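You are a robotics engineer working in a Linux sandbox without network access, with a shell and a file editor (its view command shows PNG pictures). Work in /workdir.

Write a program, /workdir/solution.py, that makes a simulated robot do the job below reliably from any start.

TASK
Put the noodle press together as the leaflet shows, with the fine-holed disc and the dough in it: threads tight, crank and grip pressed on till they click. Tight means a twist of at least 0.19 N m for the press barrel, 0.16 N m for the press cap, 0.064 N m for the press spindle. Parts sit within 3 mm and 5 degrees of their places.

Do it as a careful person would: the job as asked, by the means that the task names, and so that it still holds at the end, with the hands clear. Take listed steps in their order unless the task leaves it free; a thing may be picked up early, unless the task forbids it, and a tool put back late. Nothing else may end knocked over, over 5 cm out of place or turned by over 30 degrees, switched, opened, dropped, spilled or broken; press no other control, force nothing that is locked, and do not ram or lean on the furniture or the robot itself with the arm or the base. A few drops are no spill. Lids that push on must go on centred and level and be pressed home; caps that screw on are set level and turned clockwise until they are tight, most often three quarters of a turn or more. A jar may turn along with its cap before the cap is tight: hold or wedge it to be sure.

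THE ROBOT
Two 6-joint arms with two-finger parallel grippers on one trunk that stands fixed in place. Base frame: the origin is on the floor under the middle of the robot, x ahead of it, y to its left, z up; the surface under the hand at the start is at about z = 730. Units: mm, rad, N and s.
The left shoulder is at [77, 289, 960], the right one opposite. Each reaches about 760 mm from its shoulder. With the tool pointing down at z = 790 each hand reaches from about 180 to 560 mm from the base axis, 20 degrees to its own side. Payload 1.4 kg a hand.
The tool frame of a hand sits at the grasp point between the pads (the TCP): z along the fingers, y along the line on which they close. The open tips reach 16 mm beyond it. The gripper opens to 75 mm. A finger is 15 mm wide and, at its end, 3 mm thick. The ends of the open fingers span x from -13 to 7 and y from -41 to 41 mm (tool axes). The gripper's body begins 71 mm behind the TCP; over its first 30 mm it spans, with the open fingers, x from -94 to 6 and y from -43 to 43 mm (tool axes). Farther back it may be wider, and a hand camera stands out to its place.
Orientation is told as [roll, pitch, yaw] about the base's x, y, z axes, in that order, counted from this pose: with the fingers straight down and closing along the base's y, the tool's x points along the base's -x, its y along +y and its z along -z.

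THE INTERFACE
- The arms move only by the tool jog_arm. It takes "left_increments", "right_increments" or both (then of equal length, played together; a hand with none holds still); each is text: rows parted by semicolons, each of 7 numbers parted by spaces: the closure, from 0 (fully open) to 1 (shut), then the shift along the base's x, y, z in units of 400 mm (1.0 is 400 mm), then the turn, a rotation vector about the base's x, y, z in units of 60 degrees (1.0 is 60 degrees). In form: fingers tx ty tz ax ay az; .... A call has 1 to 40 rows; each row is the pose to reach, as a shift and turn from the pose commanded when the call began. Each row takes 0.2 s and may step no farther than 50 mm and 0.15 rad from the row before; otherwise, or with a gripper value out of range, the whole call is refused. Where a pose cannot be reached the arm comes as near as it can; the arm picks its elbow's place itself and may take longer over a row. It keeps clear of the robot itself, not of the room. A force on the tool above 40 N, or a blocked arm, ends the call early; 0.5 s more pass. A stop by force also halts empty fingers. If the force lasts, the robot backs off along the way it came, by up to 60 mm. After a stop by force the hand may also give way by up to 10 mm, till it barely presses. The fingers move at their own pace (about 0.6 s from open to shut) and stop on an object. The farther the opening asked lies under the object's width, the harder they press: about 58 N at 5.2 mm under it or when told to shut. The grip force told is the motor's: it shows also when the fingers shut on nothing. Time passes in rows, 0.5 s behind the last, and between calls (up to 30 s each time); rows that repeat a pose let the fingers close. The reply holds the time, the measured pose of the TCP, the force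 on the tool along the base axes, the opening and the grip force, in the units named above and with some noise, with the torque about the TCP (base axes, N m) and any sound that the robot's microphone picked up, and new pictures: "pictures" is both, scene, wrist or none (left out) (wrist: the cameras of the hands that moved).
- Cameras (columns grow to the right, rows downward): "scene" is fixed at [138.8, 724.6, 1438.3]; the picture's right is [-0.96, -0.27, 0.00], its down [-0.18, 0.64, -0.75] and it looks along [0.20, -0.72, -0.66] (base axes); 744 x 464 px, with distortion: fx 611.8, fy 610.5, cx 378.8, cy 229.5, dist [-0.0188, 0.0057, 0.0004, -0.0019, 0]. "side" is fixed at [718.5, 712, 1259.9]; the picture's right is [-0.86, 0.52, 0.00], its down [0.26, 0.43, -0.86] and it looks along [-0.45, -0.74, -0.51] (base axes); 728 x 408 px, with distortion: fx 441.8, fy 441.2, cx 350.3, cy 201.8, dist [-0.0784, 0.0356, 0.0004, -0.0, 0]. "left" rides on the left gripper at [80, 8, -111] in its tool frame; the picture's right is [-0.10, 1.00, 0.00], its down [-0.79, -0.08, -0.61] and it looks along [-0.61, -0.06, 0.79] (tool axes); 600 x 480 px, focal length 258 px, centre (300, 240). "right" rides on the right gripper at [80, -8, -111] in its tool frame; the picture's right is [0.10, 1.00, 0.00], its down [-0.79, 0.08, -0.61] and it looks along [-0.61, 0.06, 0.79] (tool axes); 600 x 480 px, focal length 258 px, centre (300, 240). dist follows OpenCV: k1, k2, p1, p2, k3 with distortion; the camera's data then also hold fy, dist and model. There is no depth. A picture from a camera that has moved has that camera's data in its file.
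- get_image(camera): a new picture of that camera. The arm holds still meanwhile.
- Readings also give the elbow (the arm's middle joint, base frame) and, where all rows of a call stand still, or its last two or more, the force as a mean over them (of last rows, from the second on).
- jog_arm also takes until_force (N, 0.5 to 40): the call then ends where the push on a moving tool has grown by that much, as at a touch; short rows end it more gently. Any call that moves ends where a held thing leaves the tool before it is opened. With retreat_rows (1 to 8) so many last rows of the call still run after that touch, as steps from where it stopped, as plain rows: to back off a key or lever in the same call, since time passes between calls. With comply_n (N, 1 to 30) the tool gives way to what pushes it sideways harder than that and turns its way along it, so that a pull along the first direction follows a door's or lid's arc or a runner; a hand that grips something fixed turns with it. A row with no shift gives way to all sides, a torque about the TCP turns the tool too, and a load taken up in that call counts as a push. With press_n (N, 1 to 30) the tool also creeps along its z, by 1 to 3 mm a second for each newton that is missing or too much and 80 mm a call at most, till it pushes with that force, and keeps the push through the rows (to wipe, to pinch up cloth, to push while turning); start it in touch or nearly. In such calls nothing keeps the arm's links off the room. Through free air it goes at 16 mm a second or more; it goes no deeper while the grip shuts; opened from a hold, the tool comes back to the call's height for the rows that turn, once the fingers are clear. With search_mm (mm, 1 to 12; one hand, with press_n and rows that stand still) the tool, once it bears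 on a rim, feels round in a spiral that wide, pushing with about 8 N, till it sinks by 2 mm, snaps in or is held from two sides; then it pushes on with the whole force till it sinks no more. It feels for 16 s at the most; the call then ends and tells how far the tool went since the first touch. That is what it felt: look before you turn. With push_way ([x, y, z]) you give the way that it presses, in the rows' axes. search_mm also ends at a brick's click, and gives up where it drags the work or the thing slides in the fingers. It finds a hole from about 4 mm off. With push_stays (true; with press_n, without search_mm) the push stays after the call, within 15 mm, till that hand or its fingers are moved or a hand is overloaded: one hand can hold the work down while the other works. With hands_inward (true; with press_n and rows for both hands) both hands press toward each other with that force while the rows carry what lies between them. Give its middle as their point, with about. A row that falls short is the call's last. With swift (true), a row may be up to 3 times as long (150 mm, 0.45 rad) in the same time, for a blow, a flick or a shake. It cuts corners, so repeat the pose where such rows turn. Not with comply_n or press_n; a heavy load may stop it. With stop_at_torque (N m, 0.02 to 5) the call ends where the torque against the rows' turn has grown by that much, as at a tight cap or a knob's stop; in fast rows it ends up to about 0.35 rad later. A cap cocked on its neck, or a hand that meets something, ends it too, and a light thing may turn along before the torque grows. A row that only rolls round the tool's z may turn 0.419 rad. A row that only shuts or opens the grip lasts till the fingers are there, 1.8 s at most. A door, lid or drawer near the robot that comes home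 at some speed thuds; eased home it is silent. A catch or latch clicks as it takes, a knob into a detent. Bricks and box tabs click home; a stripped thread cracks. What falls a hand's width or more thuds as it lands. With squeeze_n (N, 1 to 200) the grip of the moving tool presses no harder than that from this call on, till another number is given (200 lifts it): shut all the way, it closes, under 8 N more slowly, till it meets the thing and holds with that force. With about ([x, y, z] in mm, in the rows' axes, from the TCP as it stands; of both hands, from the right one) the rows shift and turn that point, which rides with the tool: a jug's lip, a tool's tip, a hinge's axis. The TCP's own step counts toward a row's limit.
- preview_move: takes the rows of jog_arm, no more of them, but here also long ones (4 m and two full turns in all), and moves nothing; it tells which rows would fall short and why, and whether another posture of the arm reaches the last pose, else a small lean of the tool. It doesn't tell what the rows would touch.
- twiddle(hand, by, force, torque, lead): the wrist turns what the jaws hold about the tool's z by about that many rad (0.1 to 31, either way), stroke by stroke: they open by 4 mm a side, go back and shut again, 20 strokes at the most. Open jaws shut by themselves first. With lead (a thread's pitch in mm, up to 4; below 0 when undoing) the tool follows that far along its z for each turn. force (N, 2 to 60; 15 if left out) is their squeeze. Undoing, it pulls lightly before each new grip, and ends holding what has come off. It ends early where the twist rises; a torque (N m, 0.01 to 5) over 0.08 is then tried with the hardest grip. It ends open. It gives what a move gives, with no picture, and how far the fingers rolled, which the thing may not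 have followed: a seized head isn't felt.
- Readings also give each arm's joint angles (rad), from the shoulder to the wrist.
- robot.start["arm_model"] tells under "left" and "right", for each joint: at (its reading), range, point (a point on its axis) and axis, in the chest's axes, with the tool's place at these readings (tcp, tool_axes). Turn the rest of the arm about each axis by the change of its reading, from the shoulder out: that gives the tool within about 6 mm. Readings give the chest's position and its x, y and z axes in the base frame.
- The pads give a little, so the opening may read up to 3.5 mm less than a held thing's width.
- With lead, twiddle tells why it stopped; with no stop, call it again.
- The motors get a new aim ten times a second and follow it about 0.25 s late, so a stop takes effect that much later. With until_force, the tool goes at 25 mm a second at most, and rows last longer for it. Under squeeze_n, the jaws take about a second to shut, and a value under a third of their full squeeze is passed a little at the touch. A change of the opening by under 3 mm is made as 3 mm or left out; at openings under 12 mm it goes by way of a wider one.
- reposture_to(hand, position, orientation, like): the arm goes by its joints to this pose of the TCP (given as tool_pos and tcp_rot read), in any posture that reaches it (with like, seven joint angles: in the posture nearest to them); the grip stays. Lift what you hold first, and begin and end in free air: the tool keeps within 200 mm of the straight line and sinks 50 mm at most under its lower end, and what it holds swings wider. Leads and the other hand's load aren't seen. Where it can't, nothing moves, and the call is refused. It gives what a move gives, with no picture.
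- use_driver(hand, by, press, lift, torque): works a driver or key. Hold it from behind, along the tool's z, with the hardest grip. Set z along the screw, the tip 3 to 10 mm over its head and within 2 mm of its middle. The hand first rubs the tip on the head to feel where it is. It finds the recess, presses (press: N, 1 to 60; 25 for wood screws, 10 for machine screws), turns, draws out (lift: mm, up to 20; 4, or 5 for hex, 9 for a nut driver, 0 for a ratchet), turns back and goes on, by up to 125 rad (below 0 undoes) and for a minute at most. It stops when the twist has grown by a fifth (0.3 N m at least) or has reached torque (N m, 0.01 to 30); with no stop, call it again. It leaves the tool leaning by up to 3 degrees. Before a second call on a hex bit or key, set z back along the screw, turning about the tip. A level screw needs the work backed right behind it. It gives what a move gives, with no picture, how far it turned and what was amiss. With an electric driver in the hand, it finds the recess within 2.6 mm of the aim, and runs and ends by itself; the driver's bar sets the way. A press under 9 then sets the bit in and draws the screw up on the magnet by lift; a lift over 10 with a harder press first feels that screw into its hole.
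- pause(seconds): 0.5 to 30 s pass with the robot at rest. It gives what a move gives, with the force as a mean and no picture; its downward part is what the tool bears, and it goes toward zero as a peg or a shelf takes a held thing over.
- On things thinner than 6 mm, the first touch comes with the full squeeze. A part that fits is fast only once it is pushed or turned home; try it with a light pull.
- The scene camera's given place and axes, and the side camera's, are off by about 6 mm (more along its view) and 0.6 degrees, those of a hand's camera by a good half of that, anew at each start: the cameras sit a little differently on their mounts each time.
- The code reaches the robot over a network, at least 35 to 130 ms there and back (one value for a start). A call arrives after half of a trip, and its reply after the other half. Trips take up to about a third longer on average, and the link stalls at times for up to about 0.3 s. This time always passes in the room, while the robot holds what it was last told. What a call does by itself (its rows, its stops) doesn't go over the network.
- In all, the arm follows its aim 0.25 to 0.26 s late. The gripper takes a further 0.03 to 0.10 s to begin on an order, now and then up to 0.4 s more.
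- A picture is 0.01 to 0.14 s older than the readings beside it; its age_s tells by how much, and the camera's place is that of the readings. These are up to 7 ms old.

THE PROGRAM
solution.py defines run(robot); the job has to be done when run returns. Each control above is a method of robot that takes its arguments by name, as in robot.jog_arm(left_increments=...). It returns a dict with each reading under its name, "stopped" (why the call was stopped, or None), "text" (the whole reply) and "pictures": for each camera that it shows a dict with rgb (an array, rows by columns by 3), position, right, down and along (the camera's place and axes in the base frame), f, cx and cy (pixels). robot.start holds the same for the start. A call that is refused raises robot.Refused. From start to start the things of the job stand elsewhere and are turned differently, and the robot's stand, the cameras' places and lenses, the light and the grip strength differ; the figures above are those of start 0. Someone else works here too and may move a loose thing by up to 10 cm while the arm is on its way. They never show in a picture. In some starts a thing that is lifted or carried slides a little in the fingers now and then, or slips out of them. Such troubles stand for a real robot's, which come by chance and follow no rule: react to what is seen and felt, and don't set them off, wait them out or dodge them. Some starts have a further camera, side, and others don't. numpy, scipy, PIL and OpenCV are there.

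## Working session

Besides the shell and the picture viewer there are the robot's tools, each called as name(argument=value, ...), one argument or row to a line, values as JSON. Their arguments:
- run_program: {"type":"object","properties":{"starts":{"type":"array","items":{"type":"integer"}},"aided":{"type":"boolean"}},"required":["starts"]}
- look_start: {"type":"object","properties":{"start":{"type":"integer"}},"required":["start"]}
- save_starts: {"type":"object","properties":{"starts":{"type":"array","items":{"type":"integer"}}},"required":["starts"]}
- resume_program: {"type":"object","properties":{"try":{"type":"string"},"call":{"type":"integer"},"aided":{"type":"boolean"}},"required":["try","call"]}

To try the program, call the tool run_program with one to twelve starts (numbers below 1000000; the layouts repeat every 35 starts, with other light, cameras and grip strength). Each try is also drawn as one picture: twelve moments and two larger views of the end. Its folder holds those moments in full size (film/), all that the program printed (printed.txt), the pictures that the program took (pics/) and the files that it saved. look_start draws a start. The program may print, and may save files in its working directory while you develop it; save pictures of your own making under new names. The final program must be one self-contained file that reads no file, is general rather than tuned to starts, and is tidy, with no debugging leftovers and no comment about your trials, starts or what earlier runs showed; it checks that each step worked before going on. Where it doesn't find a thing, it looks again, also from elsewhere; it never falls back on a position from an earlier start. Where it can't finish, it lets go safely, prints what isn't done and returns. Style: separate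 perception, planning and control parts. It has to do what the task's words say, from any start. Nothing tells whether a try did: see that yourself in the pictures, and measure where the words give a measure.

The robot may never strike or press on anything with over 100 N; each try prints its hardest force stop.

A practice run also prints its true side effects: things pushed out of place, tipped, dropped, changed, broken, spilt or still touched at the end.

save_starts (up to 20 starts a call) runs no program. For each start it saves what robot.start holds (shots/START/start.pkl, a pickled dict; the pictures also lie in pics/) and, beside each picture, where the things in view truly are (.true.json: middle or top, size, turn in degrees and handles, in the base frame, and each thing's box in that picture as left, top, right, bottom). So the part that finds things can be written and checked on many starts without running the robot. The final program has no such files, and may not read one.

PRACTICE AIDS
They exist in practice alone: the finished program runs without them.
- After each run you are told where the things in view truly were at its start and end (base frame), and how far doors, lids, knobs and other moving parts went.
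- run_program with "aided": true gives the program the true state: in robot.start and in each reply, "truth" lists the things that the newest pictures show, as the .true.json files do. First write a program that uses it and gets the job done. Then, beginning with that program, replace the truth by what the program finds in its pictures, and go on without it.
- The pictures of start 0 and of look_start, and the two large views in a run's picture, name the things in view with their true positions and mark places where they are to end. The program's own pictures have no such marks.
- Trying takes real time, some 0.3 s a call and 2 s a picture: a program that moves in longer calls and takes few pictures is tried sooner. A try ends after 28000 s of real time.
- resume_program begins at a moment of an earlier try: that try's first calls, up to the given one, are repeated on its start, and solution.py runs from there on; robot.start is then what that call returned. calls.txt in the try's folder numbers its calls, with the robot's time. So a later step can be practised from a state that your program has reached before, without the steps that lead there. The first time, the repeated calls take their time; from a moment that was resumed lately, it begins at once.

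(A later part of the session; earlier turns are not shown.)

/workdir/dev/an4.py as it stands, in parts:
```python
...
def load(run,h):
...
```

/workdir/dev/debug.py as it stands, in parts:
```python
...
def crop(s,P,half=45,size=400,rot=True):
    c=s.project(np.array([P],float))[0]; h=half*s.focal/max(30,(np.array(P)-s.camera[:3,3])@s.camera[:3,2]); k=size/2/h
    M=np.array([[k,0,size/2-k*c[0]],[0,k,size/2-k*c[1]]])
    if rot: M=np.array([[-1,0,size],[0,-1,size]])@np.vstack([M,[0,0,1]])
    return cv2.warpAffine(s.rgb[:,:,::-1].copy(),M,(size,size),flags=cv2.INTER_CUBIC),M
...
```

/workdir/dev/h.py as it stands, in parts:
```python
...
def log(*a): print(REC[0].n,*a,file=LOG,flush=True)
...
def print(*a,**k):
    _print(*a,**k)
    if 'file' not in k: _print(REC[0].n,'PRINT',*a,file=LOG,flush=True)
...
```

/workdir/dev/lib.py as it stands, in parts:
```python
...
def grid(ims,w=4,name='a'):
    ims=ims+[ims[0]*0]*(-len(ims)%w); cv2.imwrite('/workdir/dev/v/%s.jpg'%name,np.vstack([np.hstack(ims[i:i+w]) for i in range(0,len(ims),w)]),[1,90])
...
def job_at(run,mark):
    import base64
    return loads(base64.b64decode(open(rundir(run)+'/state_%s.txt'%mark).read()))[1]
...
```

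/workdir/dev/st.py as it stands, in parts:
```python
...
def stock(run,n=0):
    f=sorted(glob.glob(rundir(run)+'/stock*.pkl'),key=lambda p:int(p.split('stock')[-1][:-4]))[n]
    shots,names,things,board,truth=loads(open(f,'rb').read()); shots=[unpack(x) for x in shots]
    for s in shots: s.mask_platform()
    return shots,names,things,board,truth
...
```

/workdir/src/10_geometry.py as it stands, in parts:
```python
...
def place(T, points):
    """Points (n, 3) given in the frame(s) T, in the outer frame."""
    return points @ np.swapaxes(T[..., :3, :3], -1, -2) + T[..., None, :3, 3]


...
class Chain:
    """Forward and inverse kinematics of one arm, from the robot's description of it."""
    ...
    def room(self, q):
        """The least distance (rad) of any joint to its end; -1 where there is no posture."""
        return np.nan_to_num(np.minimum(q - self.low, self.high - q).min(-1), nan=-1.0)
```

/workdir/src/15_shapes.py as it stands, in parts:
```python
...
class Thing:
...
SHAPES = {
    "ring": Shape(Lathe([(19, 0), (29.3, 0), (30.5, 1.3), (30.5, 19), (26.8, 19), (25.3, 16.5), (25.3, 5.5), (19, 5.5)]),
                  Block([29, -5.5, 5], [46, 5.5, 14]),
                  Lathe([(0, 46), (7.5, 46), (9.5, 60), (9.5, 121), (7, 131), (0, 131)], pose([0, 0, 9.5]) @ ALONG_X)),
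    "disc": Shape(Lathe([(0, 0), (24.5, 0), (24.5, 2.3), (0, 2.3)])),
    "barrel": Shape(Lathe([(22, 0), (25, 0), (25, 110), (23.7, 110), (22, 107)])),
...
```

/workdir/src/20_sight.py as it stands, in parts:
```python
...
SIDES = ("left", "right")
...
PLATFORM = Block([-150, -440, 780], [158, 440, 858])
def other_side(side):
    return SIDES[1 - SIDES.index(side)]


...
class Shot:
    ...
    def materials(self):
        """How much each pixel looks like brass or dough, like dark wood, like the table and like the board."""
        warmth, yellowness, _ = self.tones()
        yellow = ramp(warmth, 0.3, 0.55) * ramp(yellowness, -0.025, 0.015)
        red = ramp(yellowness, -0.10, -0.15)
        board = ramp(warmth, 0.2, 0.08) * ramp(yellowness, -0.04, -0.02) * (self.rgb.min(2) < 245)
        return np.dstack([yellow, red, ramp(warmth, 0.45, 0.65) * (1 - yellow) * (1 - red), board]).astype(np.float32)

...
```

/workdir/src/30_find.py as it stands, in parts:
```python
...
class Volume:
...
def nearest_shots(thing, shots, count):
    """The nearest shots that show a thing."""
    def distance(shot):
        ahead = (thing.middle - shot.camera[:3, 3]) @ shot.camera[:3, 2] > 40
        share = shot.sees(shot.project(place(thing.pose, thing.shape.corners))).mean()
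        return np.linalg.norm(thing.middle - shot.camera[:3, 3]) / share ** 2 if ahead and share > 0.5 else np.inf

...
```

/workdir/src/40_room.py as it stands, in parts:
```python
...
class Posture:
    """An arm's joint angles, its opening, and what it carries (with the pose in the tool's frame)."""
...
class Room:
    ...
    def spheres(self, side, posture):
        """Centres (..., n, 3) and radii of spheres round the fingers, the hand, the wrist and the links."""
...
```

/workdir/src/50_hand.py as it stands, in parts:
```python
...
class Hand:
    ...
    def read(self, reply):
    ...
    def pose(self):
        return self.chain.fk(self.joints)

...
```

```bash
cd /workdir; cat src/46_steps.py; cat src/30_find.py
```

```text
# =============================================================================
# Planning: the steps of the work, and the place for it
# =============================================================================

TURNER, HOLDER = "right", "left"
PIN = np.array([53.0, 0.0, 0.0])


@dataclass
class Thread:
    """How a part is screwed on: the hold for it, the twist asked (N m), and a squeeze that slips at about three times that.

    The open jaws are over the part when drawn back by clear.
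    """

    hold: Hold
    twist: float
    squeeze: float
    pitch: float
    clear: float

    @property
    def proof(self):
        """The wrist's reading (N m) that shows the thread to be well over tight, whatever the joint's own friction."""
        return 0.17 + 1.35 * self.twist


@dataclass
class Step:
    """How a part joins the press. The heights are those of its underside over the ring's.

    It first meets the press at mouth, the hand brings it down to entry, and it is home at seat.
    There at least the share likeness of its edges shows.
    """

    name: str
    mouth: float
    entry: float
    seat: float
    thread: Thread = None
    clicks: bool = False
    likeness: float = 0.45
    usable: object = ordinary

    def scene(self, home):
        """The middle and the size of what a camera has to see while the part goes in: the mouth, and brass below it."""
        lower = max(self.mouth - 200, 0)
        return at_height(home, BOARD_TOP + self.mouth - lower)[:3, 3], 60 + 0.4 * lower


STEPS = (
    Step("disc", 19.0, 27.0, 4.8),
    Step("barrel", 19.0, 15.0, 7.3, Thread(Hold(50, 95, 3, 0), 0.19, 26, 3.0, 52), usable=lambda hold: abs(hold.tilt) < 0.7),
    Step("dough", 117.3, 62.0, 6.5, likeness=0.6, usable=lambda hold: hold.height > 60),
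    Step("piston", 117.3, 104.0, 88.3, usable=lambda hold: hold.width < 20),
    Step("cap", 117.3, 114.0, 107.0, Thread(Hold(57.5, 6, 6, 0), 0.16, 23, 3.0, 46), usable=lambda hold: hold.width > 50),
    Step("spindle", 137.0, 131.0, 114.0, Thread(Hold(21.2, 103, 3, 0), 0.064, 22, 4.0, 25)),
    Step("crank", 233.0, 226.0, 222.5, clicks=True),
    Step("grip", 250.5, 238.0, 230.3, clicks=True, usable=lambda hold: abs(hold.tilt) < 1.0),
)
LOOSE = ("barrel", "dough", "piston", "cap", "grip")
# The space that the press and the hand on its handle take up, in the ring's frame.
WORK_SPACE = Shape(Lathe([(0, -15), (62, -15), (62, 260), (0, 260)]), Block([0, -36, -15], [185, 36, 45]),
                   Block([60, -42, 22], [300, 42, 45]), Block([40, -75, 45], [300, 75, 200]))
ROOMY_WORK_SPACE = Shape(Lathe([(0, -15), (85, -15), (85, 100), (0, 100)]), Block([0, -55, -15], [290, 55, 100]))


def press_shape(places):
    """The ring with the parts that are on it, whose poses are given in its frame."""
    shape = SHAPES["ring"]
    for name, where in places.items():
        if name != "dough":
            shape = shape.joined(SHAPES[name], where)
    return shape


def places_for(step, places):
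    """Where the step's part may be home, in the ring's frame; the leaflet's way first."""
    if step.name == "crank":
        yaws = heading(places["spindle"][:3, 0]) + np.pi / 2 * np.arange(4)
        return [upright(step.seat * Z, yaw) for yaw in yaws[np.argsort(np.cos(yaws))]]
    return [upright(step.seat * Z + (places["crank"][:3, :3] @ PIN if step.name == "grip" else 0))]


class SitePlanner:
    """Finds where the press is best put together, and how the hands can work on it there."""

    CLEARING = 25.0
    CREEP = -0.2  # How far the press may turn along as its threads are tightened.

    def __init__(self, room, grasps):
        self.room, self.grasps = room, grasps

    def end_stands(self, step, ring, places):
        """Stands from which the step's part can be let down into the press."""
        lowest = max(step.entry, step.mouth - 8)
        return [self.grasps.stand(step.name, ring @ at_height(where, lowest), -60.0 * rank,
                                  (TURNER,) if step.clicks else SIDES, rise=step.mouth + 14 - lowest, close=("ring",),
                                  usable=lambda hold: ordinary(hold) and step.usable(hold))
                for rank, where in enumerate(places_for(step, places))]

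    def hovering(self, step, transfer, ends, opening, cargo):
        """The goal, and the tool's pose over it, that suit both the carrying hand and the one that looks on; None if out of reach."""
        chain, best, most = self.room.chains[transfer.side], None, -np.inf
        for score, goal, release in self.grasps.releases(PARTS[step.name], transfer, ends)[:12]:
            rises = self.room.things["ring"].pose[2, 3] + step.mouth - goal[2, 3] + np.array([24, 19, 14, 10])
            tools = shifted(release @ inverse(cargo.pose @ cargo.grasp), np.outer(rises, Z))
            able = chain.room(chain.ik(tools)) > self.room.JOINT_ROOM
            if able.any():
                tool = tools[able.argmax()]
                carrier = Posture(chain.ik(tool), opening, cargo)
                views = viewpoints(self.room, *step.scene(goal), {other_side(transfer.side): carrier}, WATCH_DIP, swing_way(tool))
                worth = score - 3 * able.argmax() - 2 * strain(carrier.q) + (views[0][0] + min(len(views), 4) if views else -100)
                if worth > most:
                    best, most = (goal, tool), worth
        return best

    def spot_for_disc(self, site):
        """The pose of the ring at which a hand best brings the disc to it: where it is, the site, or elsewhere."""
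        things, ring = self.room.things, self.room.things["ring"]
        options = [(0, ring.pose), (0, site)]
        options += [(stand.merit - 30, stand.pose) for stand in self.grasps.relays("ring", 0.0)[:30] if stand.best > -20]
        start, worths = self.grasps.present_stand("disc"), []
        for merit, where in options:
            things["ring"] = Thing(ring.shape, where)
            worths.append(merit + self.grasps.links(PARTS["disc"], [start] + self.end_stands(STEPS[0], where, {}))[0, 1])
        things["ring"] = ring
        return options[np.argmax(worths)][1]

    def press_hold(self, side, part, frame=np.eye(4), others=None):
        """The score, the hold and the grasp by which a hand best takes the press at a part, whose pose in it is frame."""
        press = self.room.things["ring"]
        thing = Thing(press.shape.moved(inverse(frame)), press.pose @ frame)
        scores = self.grasps.rate(side, "ring", part, thing, 5, others=others)
        hold, spin = np.unravel_index(scores.argmax(), scores.shape)
        return scores.max(), part.holds[hold], frame @ part.grasps[hold, spin]

    def rim_holds(self):
        """The best side, hold and grasp for the top of the ring's wall, in each of three directions."""
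        scores = np.array([self.grasps.rate(side, "ring", RIM, self.room.things["ring"], 10) for side in SIDES])
        out = []
        for sector in range(3):
            these = np.where((RIM.spins + 0.01) % np.pi // (np.pi / 3) == sector, scores, -np.inf)
            side, hold, spin = np.unravel_index(these.argmax(), these.shape)
            if np.isfinite(these.max()):
                out.append((SIDES[side], RIM.holds[hold], RIM.grasps[hold, spin]))
        return out

    def stroke(self, hold, centre, others, least=15.0):
        """The first and last yaw of the widest clockwise turn that the turning hand can make round a part."""
        chain = self.room.chains[TURNER]
        yaws = heading(centre - chain.base) + np.arange(2.0, -2.0, -0.1)
        q = chain.ik(pose(centre) @ hold.grasps(yaws))
        free = self.room.clearance(TURNER, Posture(q, hold.jaws), skip=("ring",), others=others) >= least
        runs, count = ndimage.label(free & (chain.room(q) > 0.13))
        widest = yaws[runs == 1 + np.bincount(runs, minlength=2)[1:].argmax()] if count else yaws[:1]
        return widest[0], widest[-1]

    def intruders(self, site):
        """The things that lie in the work space of a site."""
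        return [name for name, thing in self.room.things.items()
                if name != "ring" and WORK_SPACE.distance(place(inverse(site) @ thing.pose, thing.shape.corners)).min() < 0]

    def clearing_order(self, names):
        """The parts to move out of the way, in their order; first a barrel that could roll off the board or against a hand."""
        room, others = self.room, [name for name in names if name != "barrel"]
        barrel, near = room.things["barrel"], [room.things[name] for name in others + ["disc"] if name in room.things]
        rolled = shifted(barrel.pose, np.outer([-30, 30], np.cross(barrel.pose[:3, 2], Z)))
        may_fall = (room.floor(place(rolled, barrel.shape.middle[None])) < BOARD_TOP).any()
        may_meet = any(room.from_thing(thing, place(rolled, barrel.shape.corners), 0.0).min() < 15 for thing in near)
        return ["barrel"] + others if may_fall or may_meet or "barrel" in names else others

    def stands_aside(self, name, site):
        """Stands for a part that keep it well away from a site."""
        self.room.things["work space"] = Thing(ROOMY_WORK_SPACE, site)
        try:
            return [stand for lean in PARTS[name].leans for stand in self.grasps.relays(name, lean)]
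        finally:
            del self.room.things["work space"]

    def sites(self, steps):
        """Poses of the ring for these steps, the best first, each with the loose parts that have to make room for it."""
        room, things = self.room, self.room.things
        bases = {side: room.chains[side].base for side in SIDES}
        options, present = [], things["ring"].pose
        for site in [present] + [upright(spot, yaw) for spot, _ in self.grasps.spots(15) for yaw in np.radians(np.arange(50, 126, 12))]:
            reach, span = (np.linalg.norm(site[:2, 3] - bases[side][:2]) for side in (TURNER, HOLDER))
            if 215 < reach < 365 and span < 690:
                inside = self.intruders(site)
                merit = (20 * (site is present) - max(reach - 290, 250 - reach, 0) / 4 - max(span - 560, 0) / 8
                         - 8 * abs(heading(site[:3, 0]) - 1.4))
                options.append((merit - self.CLEARING * len(inside), site, [name for name in inside if name in LOOSE]))
        chosen = []
        for option in sorted(options, key=lambda option: -option[0]):
            if len(chosen) < 16 and all(np.hypot(*np.multiply(gap(option[1], other[1]), (1, 70))) > 35 for other in chosen):
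                chosen.append(option)
        try:
            worths = []
            for merit, site, in_the_way in chosen:
                room.things = {name: thing for name, thing in things.items() if name not in in_the_way}
                worths.append(merit + self._worth(site, steps, in_the_way))
        finally:
            room.things = things
        return [chosen[k][1:] for k in np.argsort(worths)[::-1]]

    def _worth(self, site, steps, in_the_way):
        """How well, with the ring at a site, the hands can hold it, turn the threads and take up the parts.

        Loose parts that the press would hem in are added to in_the_way.
        """
        room, places = self.room, {}
        worth = -200.0 * (room.footing(Thing(SHAPES["ring"], site), ("ring",)) < 14)
        for step in STEPS:
            if step in steps and step.name in room.things:
                room.things.pop("ring", None)
                freely = self.grasps.present_stand(step.name).best
                room.things["ring"] = Thing(press_shape(places), site)
                loss = max(freely, -60) - max(self.grasps.present_stand(step.name).best, -60)
                if loss > self.CLEARING and step.name in LOOSE:
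                    in_the_way.append(step.name)
                worth -= min(loss, self.CLEARING) if step.name in LOOSE else 2 * loss
                del room.things[step.name]
            if step in steps and step.thread:
                for creep in (self.CREEP, 0.0):
                    room.things["ring"] = Thing(press_shape(places), site @ upright(np.zeros(3), creep))
                    score, hold, grasp = self.press_hold(HOLDER, HANDLE)
                    worth += max(score, -100) / 3
                others = Posture(room.chains[HOLDER].ik(site @ grasp), hold.jaws)
                first, last = self.stroke(step.thread.hold, site[:3, 3] + step.mouth * Z, others)
                worth += 4 * (first - last) - 60 * (first - last < 1.0)
            places[step.name] = places_for(step, places)[0]
        return worth
# =============================================================================
# Perception: finding the parts
# =============================================================================

YELLOW, RED, PLAIN = np.eye(3)
UPRIGHT, UPSIDE_DOWN, ON_SIDE, ON_FLANK = np.eye(3), turn(np.pi * X), turn(np.pi / 2 * Y), turn(np.pi / 2 * X)


@dataclass
class Rest:
    """A way for a part to lie: its axes, how many headings differ, how unusual it is, and what it lies on."""

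    axes: np.ndarray
    headings: int = 1
    oddity: float = 0.0
    support: str = None
    height: float = 0.0

    def shape(self, name):
        return SHAPES[name].joined(SHAPES[self.support], pose(-self.height * Z)) if self.support else SHAPES[name]

    def poses(self, shape):
        """The shape's poses with its middle over the origin."""
        axes = turn(np.linspace(0, 2 * np.pi, self.headings, endpoint=False)[:, None] * Z) @ self.axes
        lowest = (shape.corners @ self.axes.T)[:, 2].min()
        return pose(-(axes @ shape.middle) * [1, 1, 0] - lowest * Z, axes)


# The colours of each part, and its ways to lie.
LOOKS = {
    "ring": (YELLOW + RED, [Rest(UPRIGHT, 36)]),
    "press": (YELLOW + RED, [Rest(UPRIGHT, 36)]),
    "barrel": (YELLOW, [Rest(ON_SIDE, 24), Rest(UPRIGHT)]),
    "dough": (YELLOW, [Rest(UPRIGHT), Rest(ON_SIDE, 24)]),
    "cap": (YELLOW, [Rest(UPRIGHT), Rest(UPSIDE_DOWN, oddity=0.1)]),
    "piston": (YELLOW, [Rest(UPRIGHT), Rest(UPSIDE_DOWN, oddity=0.1)]),
    "disc": (YELLOW, [Rest(UPRIGHT, support="post", height=10), Rest(UPRIGHT, oddity=0.1)]),
    "grip": (RED, [Rest(ON_SIDE, 24), Rest(UPRIGHT, oddity=0.1)]),
    "spindle": (PLAIN, [Rest(UPRIGHT, 24, support="block"), Rest(turn(-0.058 * Y) @ ON_SIDE, 48), Rest(UPRIGHT)]),
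    "crank": (PLAIN, [Rest(UPRIGHT, 36, support="bar", height=8), Rest(UPRIGHT, 36, 0.15), Rest(ON_FLANK, 36, 0.15), Rest(ON_FLANK.T, 36, 0.15)]),
}


@dataclass
class Sighting(Thing):
    """A place where a part may be."""

    name: str
    rest: Rest
    tilted: bool = False
    score: float = 0.0

    @property
    def support(self):
        return self.rest.support and Thing(SHAPES[self.rest.support], self.pose @ pose(-self.rest.height * Z))

    def overlaps(self, other):
        points = place(inverse(other.pose) @ self.pose, self.shape.probes[0])
        return np.linalg.norm(self.middle - other.middle) < 18 or np.mean(other.shape.distance(points) < 0) > 0.04


def floor_height(local, spread=0.0):
    """The height of the board or the table under points; both in the board's frame."""
    return np.where(np.all(np.abs(local[..., :2]) < BOARD_HALF + np.asarray(spread)[..., None], -1), 0.0, TABLE_TOP - BOARD_TOP)


class Volume:
    """The space over the workplace, carved by pictures: how surely each cell holds something of each colour."""

    CELL = 3.5
    LOW, HIGH = np.array([-250.0, -490.0, -14.0]), np.array([330.0, 490.0, 130.0])

    def __init__(self, board_pose, shots):
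        self.board_pose = board_pose
        self.random = np.random.default_rng(0)
        lines = [np.arange(a, b, self.CELL, dtype=np.float32) for a, b in zip(self.LOW, self.HIGH)]
        self.cells = np.stack(np.meshgrid(*lines, indexing="ij"), -1)
        slices = self.cells.reshape(len(self.cells), -1, 3)
        tallies = np.zeros(slices.shape[:2] + (6,), np.float32)
        for shot in shots:
            materials = shot.materials()
            for points, tally in zip(slices, tallies):
                self._vote(shot, materials, points, tally)
        self.filled = np.empty_like(self.cells)
        for filled, tally in zip(self.filled.reshape(slices.shape), tallies):
            filled[:] = ramp(tally[:, :3] / (tally[:, [4, 4, 5]] + 0.1), 0.25, 0.7) * ramp(tally[:, 3:4] / (tally[:, 4:5] + 0.1), 0.4, 0.05)

    def _vote(self, shot, materials, points, tally):
        """Adds what a shot shows at points to their tally: yellow, red, plain, empty, all votes, and those that could be plain."""
        camera = (inverse(self.board_pose) @ shot.camera).astype(np.float32)
        live = np.flatnonzero((tally[:, 3] < 2.5) & ((points - camera[:3, 3]) @ camera[:3, 2] > 40))
        pixels = shot.project(points[live], camera)
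        seen = shot.sees(pixels)
        rays = points[live[seen]] - camera[:3, 3]
        yellow, red, table, board = sample(materials, pixels[seen]).T
        over_board = floor_height(camera[:3, 3] + rays * camera[2, 3] / np.maximum(-rays[:, 2:], 1e-3), -4.0) == 0
        empty = np.where(over_board, board, np.maximum(board, table))
        plain = (1 - yellow) * (1 - red) * (1 - empty)
        weight = 300 / np.maximum(np.linalg.norm(rays, axis=1), 200)
        tally[live[seen]] += weight[:, None] * np.c_[yellow, red, plain * over_board, empty, np.ones(len(rays)), np.where(over_board, 1, 1 - plain)]

    def clear(self, thing, margin=5.0):
        """Empties the cells that a known thing accounts for."""
        shape, where = thing.shape, inverse(self.board_pose) @ thing.pose
        near = np.argwhere(self.filled.any(-1))
        points = place(inverse(where), self.cells[tuple(near.T)])
        close = shape.distance(points) < margin + 22
        near, points = near[close], points[close]
        planes = ConvexHull(shape.corners).equations
        inside = (points @ planes[:, :3].T + planes[:, 3]).max(1) < margin
        self.filled[tuple(near[inside].T)] = 0

    def _scores(self, grid, shape, poses, order):
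        def mean(some, points):
            return ndimage.map_coordinates(grid, np.moveaxis((place(some, points) - self.LOW) / self.CELL, -1, 0), order=order).mean(-1)

        inner, shell = shape.probes
        return np.concatenate([mean(some, inner) - 0.8 * mean(some, shell) for some in np.array_split(poses, len(poses) // 500 + 1)])

    def _refine(self, grid, shape, where, free):
        """Climbs from a pose to the best one near it: on its level, or else free to tilt and rise."""
        spread = np.array([4, 4, 4, 0.2, 0.2, 0.15] if free else [3, 3, 0, 0, 0, 0.08])
        for scale in np.geomspace(1.0, 0.15, 14 if free else 6):
            steps = np.vstack([np.zeros(6), self.random.normal(0, scale * spread, (80, 6))])
            middle = place(where, shape.middle[None])[0]
            poses = pose(middle + steps[:, :3], turn(steps[:, 3:])) @ pose(-middle) @ where
            corners = place(poses, shape.corners)
            sunk = (floor_height(corners, -3.0) - corners[..., 2]).max(-1)
            scores = self._scores(grid, shape, poses, 1) - 0.02 * free * np.maximum(np.abs(sunk) - 1.5, 0)
            where = poses[scores.argmax()]
        return scores.max(), where

    def sightings(self, name, count, fallen):
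        """The likeliest ways for a part to lie at each of count places; one that has fallen may lean on anything."""
        colour, rests = LOOKS[name]
        grid = np.minimum(self.filled @ colour.astype(np.float32), 1)
        spots = self.cells[::2, ::2, 0][ndimage.maximum_filter(grid.max(2), 3)[::2, ::2] > 0.5]
        spots[:, 2] = floor_height(spots)
        shapes = [rest.shape(name) for rest in rests]
        origins = [rest.poses(shape) for rest, shape in zip(rests, shapes)]
        scores = [np.array([self._scores(grid, shape, shifted(origin, spots), 0) for origin in poses])
                  for shape, poses in zip(shapes, origins)]
        best = np.max([each.max(0) - rest.oddity for each, rest in zip(scores, rests)], 0)
        out = []
        for _ in range(count):
            if best.max(initial=0) < 0.15:
                break
            near = np.linalg.norm(spots - spots[best.argmax()], axis=1) < max(SHAPES[name].radius, 30)
            best[near] = 0
            for rest, shape, poses, each in zip(rests, shapes, origins, scores):
                k, spot = np.unravel_index(np.where(near, each, -1).argmax(), each.shape)
                overhangs = np.any(np.abs(spots[spot, :2]) > BOARD_HALF - 0.4 * shape.radius)
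                for tilted in (False, True) if (overhangs or fallen) and not rest.support else (False,):
                    score, where = self._refine(grid, shape, shifted(poses[k], spots[spot]), tilted)
                    out.append(Sighting(shape, self.board_pose @ where, name, rest, tilted, score - rest.oddity - 0.07 * tilted))
        return out


def resting_belief(thing, shift=8.0, spin=0.15, tilt=0.008):
    """A belief about a thing that rests on something, which is the less level the greater tilt is."""
    return Belief(thing.shape, thing.pose, [shift, shift, max(1.5, 25 * tilt), tilt, tilt, spin], pose(thing.middle))


def nearest_shots(thing, shots, count):
    """The nearest shots that show a thing."""
    def distance(shot):
        ahead = (thing.middle - shot.camera[:3, 3]) @ shot.camera[:3, 2] > 40
        share = shot.sees(shot.project(place(thing.pose, thing.shape.corners))).mean()
        return np.linalg.norm(thing.middle - shot.camera[:3, 3]) / share ** 2 if ahead and share > 0.5 else np.inf

    return sorted((shot for shot in shots if distance(shot) < np.inf), key=distance)[:count]


def end_for_end(thing):
    """The pose of a long part that lies the other way round."""
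    long_axis = thing.pose[:3, np.ptp(thing.shape.corners, axis=0).argmax()]
    across = np.cross(long_axis, np.cross(Z, long_axis)) if abs(long_axis[2]) < 0.99 else X
    return turned(thing.pose, np.pi * unit(across), thing.middle)


def confirm(sighting, shots):
    """Lays a sighting on the edges in the shots, and adds to its score how well they agree."""
    shots = nearest_shots(sighting, shots, 4)
    options = [sighting.pose] + [end_for_end(sighting)] * (sighting.name == "crank" or sighting.rest.axes is ON_SIDE and sighting.name == "grip")
    beliefs = [resting_belief(Thing(sighting.shape, where), 3, 0.1, 0.2 if sighting.tilted else 0.008) for where in options]
    for belief in beliefs:
        fit_shapes([belief], shots, (5, 2.5), shakes=0.7)
    best = max(beliefs, key=lambda belief: belief.match)
    sighting.pose, sighting.score = best.pose, sighting.score + best.match


def find_parts(board_pose, shots, wanted, known=()):
    """Sightings for the wanted parts (a name may come several times) that agree with each other and with known things."""
    volume, wanted, chosen = Volume(board_pose, shots), list(wanted), []
    for thing in known:
        volume.clear(thing)
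    for least in (1.3, 1.0, 0.75):
        candidates = []
        for name in dict.fromkeys(wanted):
            found = volume.sightings(name, 2 + wanted.count(name), bool(known))
            top = max([sighting.score for sighting in found], default=0)
            candidates += [sighting for sighting in found if sighting.score > top - 0.25]
        for sighting in candidates:
            confirm(sighting, shots)
        for sighting in sorted(candidates, key=lambda sighting: -sighting.score):
            if sighting.name in wanted and sighting.score > least and not any(sighting.overlaps(other) for other in chosen):
                wanted.remove(sighting.name)
                chosen.append(sighting)
                volume.clear(sighting)
    return chosen
```

```bash
cd /workdir/dev; cat > g1.py <<'E'
from lib import *
import re
J=job_at('045_start711','dough'); room=J.room
for d in sorted(glob.glob('/workdir/runs/0[34]*_start*')):
    if not os.path.exists(d+'/log.pkl') or int(os.path.basename(d)[:3])<33: continue
    t=open(d+'/texts.txt').read()
    if 'other arm' not in t and "robot's body" not in t: continue
    L=pickle.load(open(d+'/log.pkl','rb'))
    for i,r in enumerate(L):
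        tx=r.get('text') or ''
        if 'meet the' in tx:
            q={s:np.array(r[s+'_joint angles'])[Chain.MOVING] for s in SIDES}
            side='left' if 'left hand out' in tx else 'right'; o=other_side(side)
            c,ra,_=room.spheres(side,Posture(q[side])); c2,r2,_=room.spheres(o,Posture(q[o]))
            D=np.linalg.norm(c[:,None]-c2,axis=-1)-ra[:,None]-r2
            a,b=np.unravel_index(D.argmin(),D.shape)
            m=re.search(r'row (\d+): the arm would meet (.*?); short by ([\d.]+)',tx)
            print(os.path.basename(d),i,side,m.groups(),'arms %.0f (%d,%d of %d)'%(D.min(),a,b,len(ra)),'plat %.0f'%(PLATFORM.distance(c)-ra).min(),r[side+'_tool_pos'],q[side].round(2))
E
OMP_NUM_THREADS=1 python3 g1.py
```

```text
033_start1 726 left ('24', "the robot's body", '15.0') arms 42 (26,5 of 72) plat 91 [138.6, -51.3, 1041.0] [ 1.69 -0.01  1.82  0.84  2.57  1.01]
033_start1 785 left ('24', "the robot's body", '19.0') arms 42 (26,5 of 72) plat 91 [140.5, -53.1, 1039.8] [1.68 0.   1.81 0.85 2.56 1.01]
033_start1 869 right ('2', "the robot's body", '4.0') arms 141 (0,47 of 72) plat 81 [195.4, -158.8, 992.3] [ 1.39 -0.75  2.43  0.98  2.47  0.94]
033_start1 897 left ('24', "the robot's body", '6.0') arms 99 (63,68 of 72) plat 91 [124.4, -102.6, 1097.2] [1.66 0.18 1.34 1.1  2.41 1.03]
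036_start11 83 left ('6', 'the other arm', '3.0') arms 2 (40,29 of 72) plat 31 [263.9, -176.6, 797.6] [1.1  1.05 0.98 1.01 1.62 1.45]
036_start11 84 left ('5', 'the other arm', '3.0') arms 4 (40,26 of 72) plat 24 [259.8, -170.4, 789.5] [1.1  1.04 1.01 0.99 1.61 1.44]
036_start11 104 left ('5', 'the other arm', '5.0') arms 2 (40,26 of 72) plat 30 [258.4, -174.1, 793.0] [1.09 1.04 1.01 0.98 1.58 1.44]
036_start11 110 left ('5', 'the other arm', '4.0') arms 2 (40,26 of 72) plat 30 [260.2, -173.6, 792.9] [1.09 1.04 1.01 0.98 1.58 1.44]
036_start11 114 left ('5', 'the other arm', '4.0') arms 2 (40,26 of 72) plat 28 [258.6, -172.8, 790.9] [1.09 1.04 1.02 0.97 1.58 1.44]
036_start11 120 left ('5', 'the other arm', '4.0') arms 1 (40,26 of 72) plat 29 [261.1, -174.0, 791.1] [1.09 1.06 0.99 1.   1.57 1.43]
036_start31 349 right ('5', "the robot's body", '4.0') arms 263 (63,71 of 72) plat 1 [273.6, -150.6, 894.3] [ 1.25  0.07  2.55  0.52  2.45 -1.53]
036_start8 689 right ('2', "the robot's body", '5.0') arms 159 (1,47 of 72) plat 78 [242.5, -229.3, 988.5] [ 0.   -0.84  2.44  0.86  1.01 -0.52]
036_start8 690 right ('1', "the robot's body", '6.0') arms 159 (1,47 of 72) plat 78 [242.5, -229.3, 988.5] [ 0.   -0.84  2.44  0.86  1.01 -0.52]
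036_start8 691 right ('1', "the robot's body", '5.0') arms 159 (1,47 of 72) plat 78 [242.6, -229.3, 988.5] [ 0.   -0.84  2.44  0.86  1.01 -0.52]
036_start8 692 right ('1', "the robot's body", '5.0') arms 159 (1,47 of 72) plat 78 [242.6, -229.3, 988.5] [ 0.   -0.84  2.44  0.86  1.01 -0.52]
036_start8 693 right ('1', "the robot's body", '5.0') arms 159 (1,47 of 72) plat 78 [242.6, -229.2, 988.5] [ 0.   -0.84  2.44  0.86  1.01 -0.52]
036_start8 694 right ('1', "the robot's body", '5.0') arms 159 (1,47 of 72) plat 78 [242.7, -229.2, 988.5] [ 0.   -0.84  2.44  0.86  1.01 -0.52]
036_start8 695 right ('1', "the robot's body", '5.0') arms 159 (1,47 of 72) plat 78 [242.4, -229.3, 987.7] [ 0.   -0.84  2.45  0.86  1.01 -0.52]
042_start356 575 right ('2', "the robot's body", '6.0') arms 152 (2,47 of 72) plat 81 [222.9, -237.2, 994.7] [ 0.35 -0.73  2.28  1.05  1.55 -0.  ]
042_start367 589 right ('3', "the robot's body", '4.0') arms 165 (0,47 of 72) plat 80 [246.0, -168.8, 992.8] [ 0.33 -0.8   2.46  0.67  1.08 -0.43]
045_start710 884 right ('3', "the robot's body", '7.0') arms 112 (0,47 of 72) plat 86 [344.2, -222.1, 977.6] [ 0.22 -0.55  2.45  0.34  1.46 -0.13]
045_start711 292 right ('9', 'the other arm', '14.0') arms 7 (47,64 of 72) plat 78 [132.5, -102.9, 1087.7] [ 1.27 -0.87  2.14  0.92  1.78  0.57]
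045_start711 294 right ('1', 'the other arm', '15.0') arms 7 (47,64 of 72) plat 78 [132.4, -102.7, 1088.1] [ 1.27 -0.87  2.14  0.92  1.77  0.56]
045_start711 296 left ('1', 'the other arm', '6.0') arms 7 (64,47 of 72) plat 75 [270.3, -175.6, 961.7] [1.17 0.96 0.5  1.32 1.7  0.3 ]
045_start731 576 right ('1', "the robot's body", '3.0') arms 140 (0,47 of 72) plat 80 [263.4, -235.1, 993.8] [-0.06 -0.8   2.44  0.77  0.97 -0.5 ]
045_start731 577 right ('1', "the robot's body", '6.0') arms 140 (0,47 of 72) plat 80 [263.4, -235.1, 993.8] [-0.06 -0.8   2.44  0.77  0.97 -0.5 ]
```

```bash
cd /workdir; cat dev/st.py dev/st2.py; for r in 702 709 723; do echo == $r; grep -E "PRINT|stock|plan crank" runs/045_start$r/log.txt | sed -E "s/'(disc|spare disc .|barrel|dough|piston|cap|grip)': \([^)]*\),? ?//g" | cut -c1-170; ls runs/045_start$r/stock*; done; grep -n -A12 '"crank"' src/15_shapes.py | head -40
```

```text
from lib import *
def stock(run,n=0):
    f=sorted(glob.glob(rundir(run)+'/stock*.pkl'),key=lambda p:int(p.split('stock')[-1][:-4]))[n]
    shots,names,things,board,truth=loads(open(f,'rb').read()); shots=[unpack(x) for x in shots]
    for s in shots: s.mask_platform()
    return shots,names,things,board,truth
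def last_truth(run,n,name):
    L=pickle.load(open(rundir(run)+'/log.pkl','rb')); return [t for e in L[:n] for t in e.get('truth') or [] if t['name']==name][-1]
if __name__=='__main__':
    ims=[]
    for run,n in (('044_start15',0),('044_start26',0),('044_start18',0),('044_start34',0)):
        shots,names,things,board,truth=stock(run,n); c=np.array(truth['press spindle']['centre'],float)
        for s in nearest_shots(Thing(SHAPES['spindle'],pose(c-60*Z)),shots,2):
            im,M=crop(s,c,80,300); ims.append(im); m=s.materials(); y,r,t,b=np.moveaxis(m,-1,0)
            ims.append(cv2.warpAffine(np.uint8(255*np.dstack([b,y,np.maximum(r,t)])),M,(300,300)))
    grid(ims)
from st import *
import functools
CASES=[('044_start15',0),('044_start15',1),('044_start15',2),('044_start15',3),('044_start26',0),('044_start26',1),('044_start29',1),('044_start33',0),('044_start34',0),('044_start34',1)]
def case(run,n):
    shots,names,things,board,truth=stock(run,n); t=truth['press spindle']; b=truth['blue parts board']['centre']
    c=place(board,(np.array(t['centre'])-[b[0],b[1],742.])[None])[0]
    known=[v for k,v in things.items() if k!='spindle']+[v.support for k,v in things.items() if k=='spindle' and v.support]
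    return shots,known,board,t,c
if __name__=='__main__':
  for run,n in CASES:
    shots,known,board,t,c=case(run,n); V=Volume(board,shots)
    for k in known: V.clear(k)
    t0=time.time(); print(run,n,c.round(),t['yaw'],t['tilt'],len(shots))
    for s in V.sightings('spindle',3,True):
        a=s.score; confirm(s,shots)
        if np.linalg.norm((s.middle-c)[:2])<50 or s.score>0.7: print('    ',s.middle.round(),'axis',s.pose[:3,2].round(2),'vol %.2f match %.2f'%(a,s.score-a),s.tilted,s.rest.support,'%.0f s'%(time.time()-t0))
== 702
43 stock missing [] {'spindle': ([568, -405, 800], 1.52), 'crank': ([458, -408, 760], 1.28)}
298 PRINT Trouble with the piston: the piston is not where it was.
343 stock missing ['crank'] {'spindle': ([566, -406, 801], 1.52), }
385 stock missing ['crank'] {'spindle': ([567, -406, 799], 1.52), }
427 stock missing ['crank'] {'spindle': ([567, -405, 799], 1.52), }
427 PRINT Trouble with the piston: the crank is nowhere to be seen.
471 stock missing ['crank'] {'spindle': ([568, -406, 799], 1.52), }
512 stock missing [] {'spindle': ([567, -405, 800], 1.52), 'crank': ([445, -412, 757], 0.78)}
758 plan crank []
758 plan crank []
758 PRINT Trouble with the crank: no hand can bring the crank to its place.
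803 stock missing [] {'crank': ([464, -417, 767], 0.8)}
803 plan crank []
803 plan crank []
803 PRINT Trouble with the crank: no hand can bring the crank to its place.
847 stock missing ['crank'] {}
852 PRINT Trouble with the crank: the jaws closed to 8 mm on the ring.
902 stock missing ['crank'] {}
907 PRINT Trouble with the crank: the jaws closed to 8 mm on the ring.
runs/045_start702/stock343.pkl
runs/045_start702/stock385.pkl
runs/045_start702/stock427.pkl
runs/045_start702/stock471.pkl
runs/045_start702/stock512.pkl
runs/045_start702/stock803.pkl
runs/045_start702/stock847.pkl
runs/045_start702/stock902.pkl
== 709
43 stock missing [] {'spindle': ([500, -408, 800], 1.52), 'crank': ([389, -410, 760], 1.2)}
64 PRINT Trouble with the disc: the right hand was stopped (the barrel slipped out).
111 stock missing [] {'spindle': ([499, -407, 800], 1.52), 'crank': ([413, -412, 751], 0.97)}
150 PRINT Trouble with the barrel: the barrel is not where it was.
195 stock missing [] {'spindle': ([500, -407, 799], 1.52), 'crank': ([413, -412, 752], 0.77)}
217 PRINT Trouble with the barrel: the left hand was stopped (the barrel slipped out).
264 stock missing ['crank'] {'spindle': ([499, -408, 798], 1.52), }
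306 stock missing [] {'spindle': ([501, -409, 799], 1.52), 'crank': ([413, -412, 751], 0.97)}
748 plan crank []
748 plan crank []
748 PRINT Trouble with the crank: no hand can bring the crank to its place.
793 stock missing [] {'crank': ([413, -413, 751], 0.97)}
793 plan crank []
793 plan crank []
793 PRINT Trouble with the crank: no hand can bring the crank to its place.
837 stock missing [] {'crank': ([413, -413, 752], 0.97)}
837 plan crank []
837 plan crank []
837 PRINT Trouble with the crank: no hand can bring the crank to its place.
runs/045_start709/stock111.pkl
runs/045_start709/stock195.pkl
runs/045_start709/stock264.pkl
runs/045_start709/stock306.pkl
runs/045_start709/stock793.pkl
runs/045_start709/stock837.pkl
== 723
43 stock missing [] {'spindle': ([503, -367, 800], 1.54), 'crank': ([392, -368, 759], 1.34)}
474 plan crank [('right', 10, 11, 10, [325, -126, 968], 1)]
483 PRINT Trouble with the crank: the right hand was stopped (the crank slipped out).
530 stock missing [] {'crank': ([404, -361, 760], 0.86)}
530 plan crank [('right', 10, 11, 10, [327, -127, 968], 1)]
532 plan crank [('right', 20, 12, 10, [327, -127, 968], 1)]
534 PRINT Trouble with the crank: the crank is not where it was.
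579 stock missing [] {'crank': ([400, -370, 751], 1.03)}
579 plan crank []
579 plan crank []
579 PRINT Trouble with the crank: no hand can bring the crank to its place.
623 stock missing [] {'crank': ([401, -368, 752], 1.02)}
623 plan crank []
623 plan crank []
623 PRINT Trouble with the crank: no hand can bring the crank to its place.
667 stock missing [] {'crank': ([400, -371, 751], 0.99)}
667 plan crank []
667 plan crank []
667 PRINT Trouble with the crank: no hand can bring the crank to its place.
711 stock missing [] {'crank': ([401, -368, 751], 1.05)}
711 plan crank []
711 plan crank []
711 PRINT Trouble with the crank: no hand can bring the crank to its place.
runs/045_start723/stock530.pkl
runs/045_start723/stock579.pkl
runs/045_start723/stock623.pkl
runs/045_start723/stock667.pkl
runs/045_start723/stock711.pkl
205:    "crank": Shape(Block([-9.5, -9.5, 0], [9.5, 9.5, 10.5]), Block([9, -5.8, 0], [59.5, 5.8, 6]),
206-                   Lathe([(0, 6), (4, 6), (4, 25), (2.7, 28), (0, 28)], pose([53, 0, 0])),
207-                   holes=[Block([-4.9, -4.9, -0.01], [4.9, 4.9, 10.51])], steel=True),
208-    "grip": Shape(Lathe([(4.5, 0), (8, 0), (10.3, 3), (10.3, 21.5), (11.2, 29), (6.8, 35), (0, 35), (0, 23), (4.5, 23)])),
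209-}
210-SHAPES["press"] = SHAPES["ring"].joined(SHAPES["barrel"], pose(7.3 * Z))
```

```bash
cd /workdir/dev; sed -n 178,210p ../src/15_shapes.py; cat > c1.py <<'E'
from st import *
ims=[]
for run,n in (('045_start702',0),('045_start709',4),('045_start723',1)):
    shots,names,things,board,truth=stock(run,n); t=truth['press crank']; b=truth['blue parts board']['centre']
    c=place(board,(np.array(t['centre'])-[b[0],b[1],742.])[None])[0]; print(run,t,c)
    for s in nearest_shots(Thing(SHAPES['crank'],pose(c-30*X)),shots,3):
        im,M=crop(s,c,70,260); ims.append(im); m=s.materials(); y,r,tb,b=np.moveaxis(m,-1,0)
        ims.append(cv2.warpAffine(np.uint8(255*np.dstack([b,y,np.maximum(r,tb)])),M,(260,260)))
grid(ims,6)
E
OMP_NUM_THREADS=1 python3 c1.py; grep -n -A22 "def materials" ../src/20_sight.py
```

```text
    support = None
    tilted = False

    @property
    def middle(self):
        return place(self.pose, self.shape.middle[None])[0]


BOARD_TOP, TABLE_TOP = 742.0, 730.0
BOARD_HALF = np.array([180.0, 430.0])
ALONG_X = pose(rotation=turn(np.pi / 2 * Y))

# Each part's frame has its origin in the middle of its underside and z up, as the leaflet draws it.
SHAPES = {
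    "ring": Shape(Lathe([(19, 0), (29.3, 0), (30.5, 1.3), (30.5, 19), (26.8, 19), (25.3, 16.5), (25.3, 5.5), (19, 5.5)]),
                  Block([29, -5.5, 5], [46, 5.5, 14]),
                  Lathe([(0, 46), (7.5, 46), (9.5, 60), (9.5, 121), (7, 131), (0, 131)], pose([0, 0, 9.5]) @ ALONG_X)),
    "disc": Shape(Lathe([(0, 0), (24.5, 0), (24.5, 2.3), (0, 2.3)])),
    "barrel": Shape(Lathe([(22, 0), (25, 0), (25, 110), (23.7, 110), (22, 107)])),
    "dough": Shape(Lathe([(0, 0), (18.3, 0), (20.5, 2.5), (20.5, 79.5), (18.3, 82), (0, 82)])),
    "piston": Shape(Lathe([(0, 0), (20, 0), (21.3, 1.5), (21.3, 11.5), (8, 11.5), (8, 24), (0, 24)])),
    "cap": Shape(Lathe([(25.5, 0), (28.6, 0), (28.6, 12), (27, 15), (11.8, 15), (11.8, 30), (7.2, 30), (5.6, 27), (5.6, 11), (25.5, 11)])),
    "spindle": Shape(Lathe([(0, 0), (5, 0), (5, 97), (10.6, 97), (10.6, 109), (0, 109)]),
                     Block([-4.5, -4.5, 109], [4.5, 4.5, 117]), Block([-3.4, -3.4, 118.6], [3.4, 3.4, 119]), steel=True),
    "post": Shape(Lathe([(0, 0), (12.5, 0), (12.5, 10), (0, 10)])),
    "bar": Shape(Block([-13, -3.5, 0], [55, 3.5, 8])),
    "block": Shape(Block([-16, -16, 0], [16, 16, 35])),
    "crank": Shape(Block([-9.5, -9.5, 0], [9.5, 9.5, 10.5]), Block([9, -5.8, 0], [59.5, 5.8, 6]),
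                   Lathe([(0, 6), (4, 6), (4, 25), (2.7, 28), (0, 28)], pose([53, 0, 0])),
                   holes=[Block([-4.9, -4.9, -0.01], [4.9, 4.9, 10.51])], steel=True),
    "grip": Shape(Lathe([(4.5, 0), (8, 0), (10.3, 3), (10.3, 21.5), (11.2, 29), (6.8, 35), (0, 35), (0, 23), (4.5, 23)])),
}
SHAPES["press"] = SHAPES["ring"].joined(SHAPES["barrel"], pose(7.3 * Z))
045_start702 {'name': 'press crank', 'centre': [449.0, -415.0, 764.0], 'size': [69.0, 19.0, 28.0], 'yaw': -90.0, 'tilt': 0, 'foot_top_z': [750.0, 778.0]} [ 457.16 -411.24  764.  ]
045_start709 {'name': 'press crank', 'centre': [423.0, -414.0, 750.0], 'size': [69.0, 19.0, 28.0], 'yaw': -85.0, 'tilt': 90, 'foot_top_z': [739.0, 762.0]} [ 412.51 -412.54  750.  ]
045_start723 {'name': 'press crank', 'centre': [495.0, -289.0, 750.0], 'size': [69.0, 19.0, 28.0], 'yaw': -103.0, 'tilt': 90, 'foot_top_z': [739.0, 762.0]} [ 488.23 -295.35  750.  ]
128:    def materials(self):
129-        """How much each pixel looks like brass or dough, like dark wood, like the table and like the board."""
130-        warmth, yellowness, _ = self.tones()
131-        yellow = ramp(warmth, 0.3, 0.55) * ramp(yellowness, -0.025, 0.015)
132-        red = ramp(yellowness, -0.10, -0.15)
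133-        board = ramp(warmth, 0.2, 0.08) * ramp(yellowness, -0.04, -0.02) * (self.rgb.min(2) < 245)
134-        return np.dstack([yellow, red, ramp(warmth, 0.45, 0.65) * (1 - yellow) * (1 - red), board]).astype(np.float32)
135-
136-    def slopes(self):
137-        """The slopes of warmth and of light, each along the columns and the rows."""
138-        image = cv2.GaussianBlur(self.colours, (0, 0), 1.1)
139-        light = image.mean(2)
140-        return np.dstack([cv2.Sobel(channel, cv2.CV_32F, *way) / (8 * light + 2)
141-                          for channel in (image[..., 0] - image[..., 2], light) for way in ((1, 0), (0, 1))])
142-
143-    def find_border(self):
144-        """Finds points where the blue board borders on the wooden table, with outward normals."""
145-        warmth, yellowness, brightness = self.tones()
146-        blue = cv2.morphologyEx(((warmth < 0.3) & (brightness > -1.0)).astype(np.uint8), cv2.MORPH_OPEN, np.ones((3, 3)))
147-        outlines = [c[::4, 0] for c in cv2.findContours(blue, cv2.RETR_LIST, cv2.CHAIN_APPROX_NONE)[0] if len(c) > 60]
148-        if not outlines:
149-            return
150-        pixels = np.vstack(outlines).astype(float)
```

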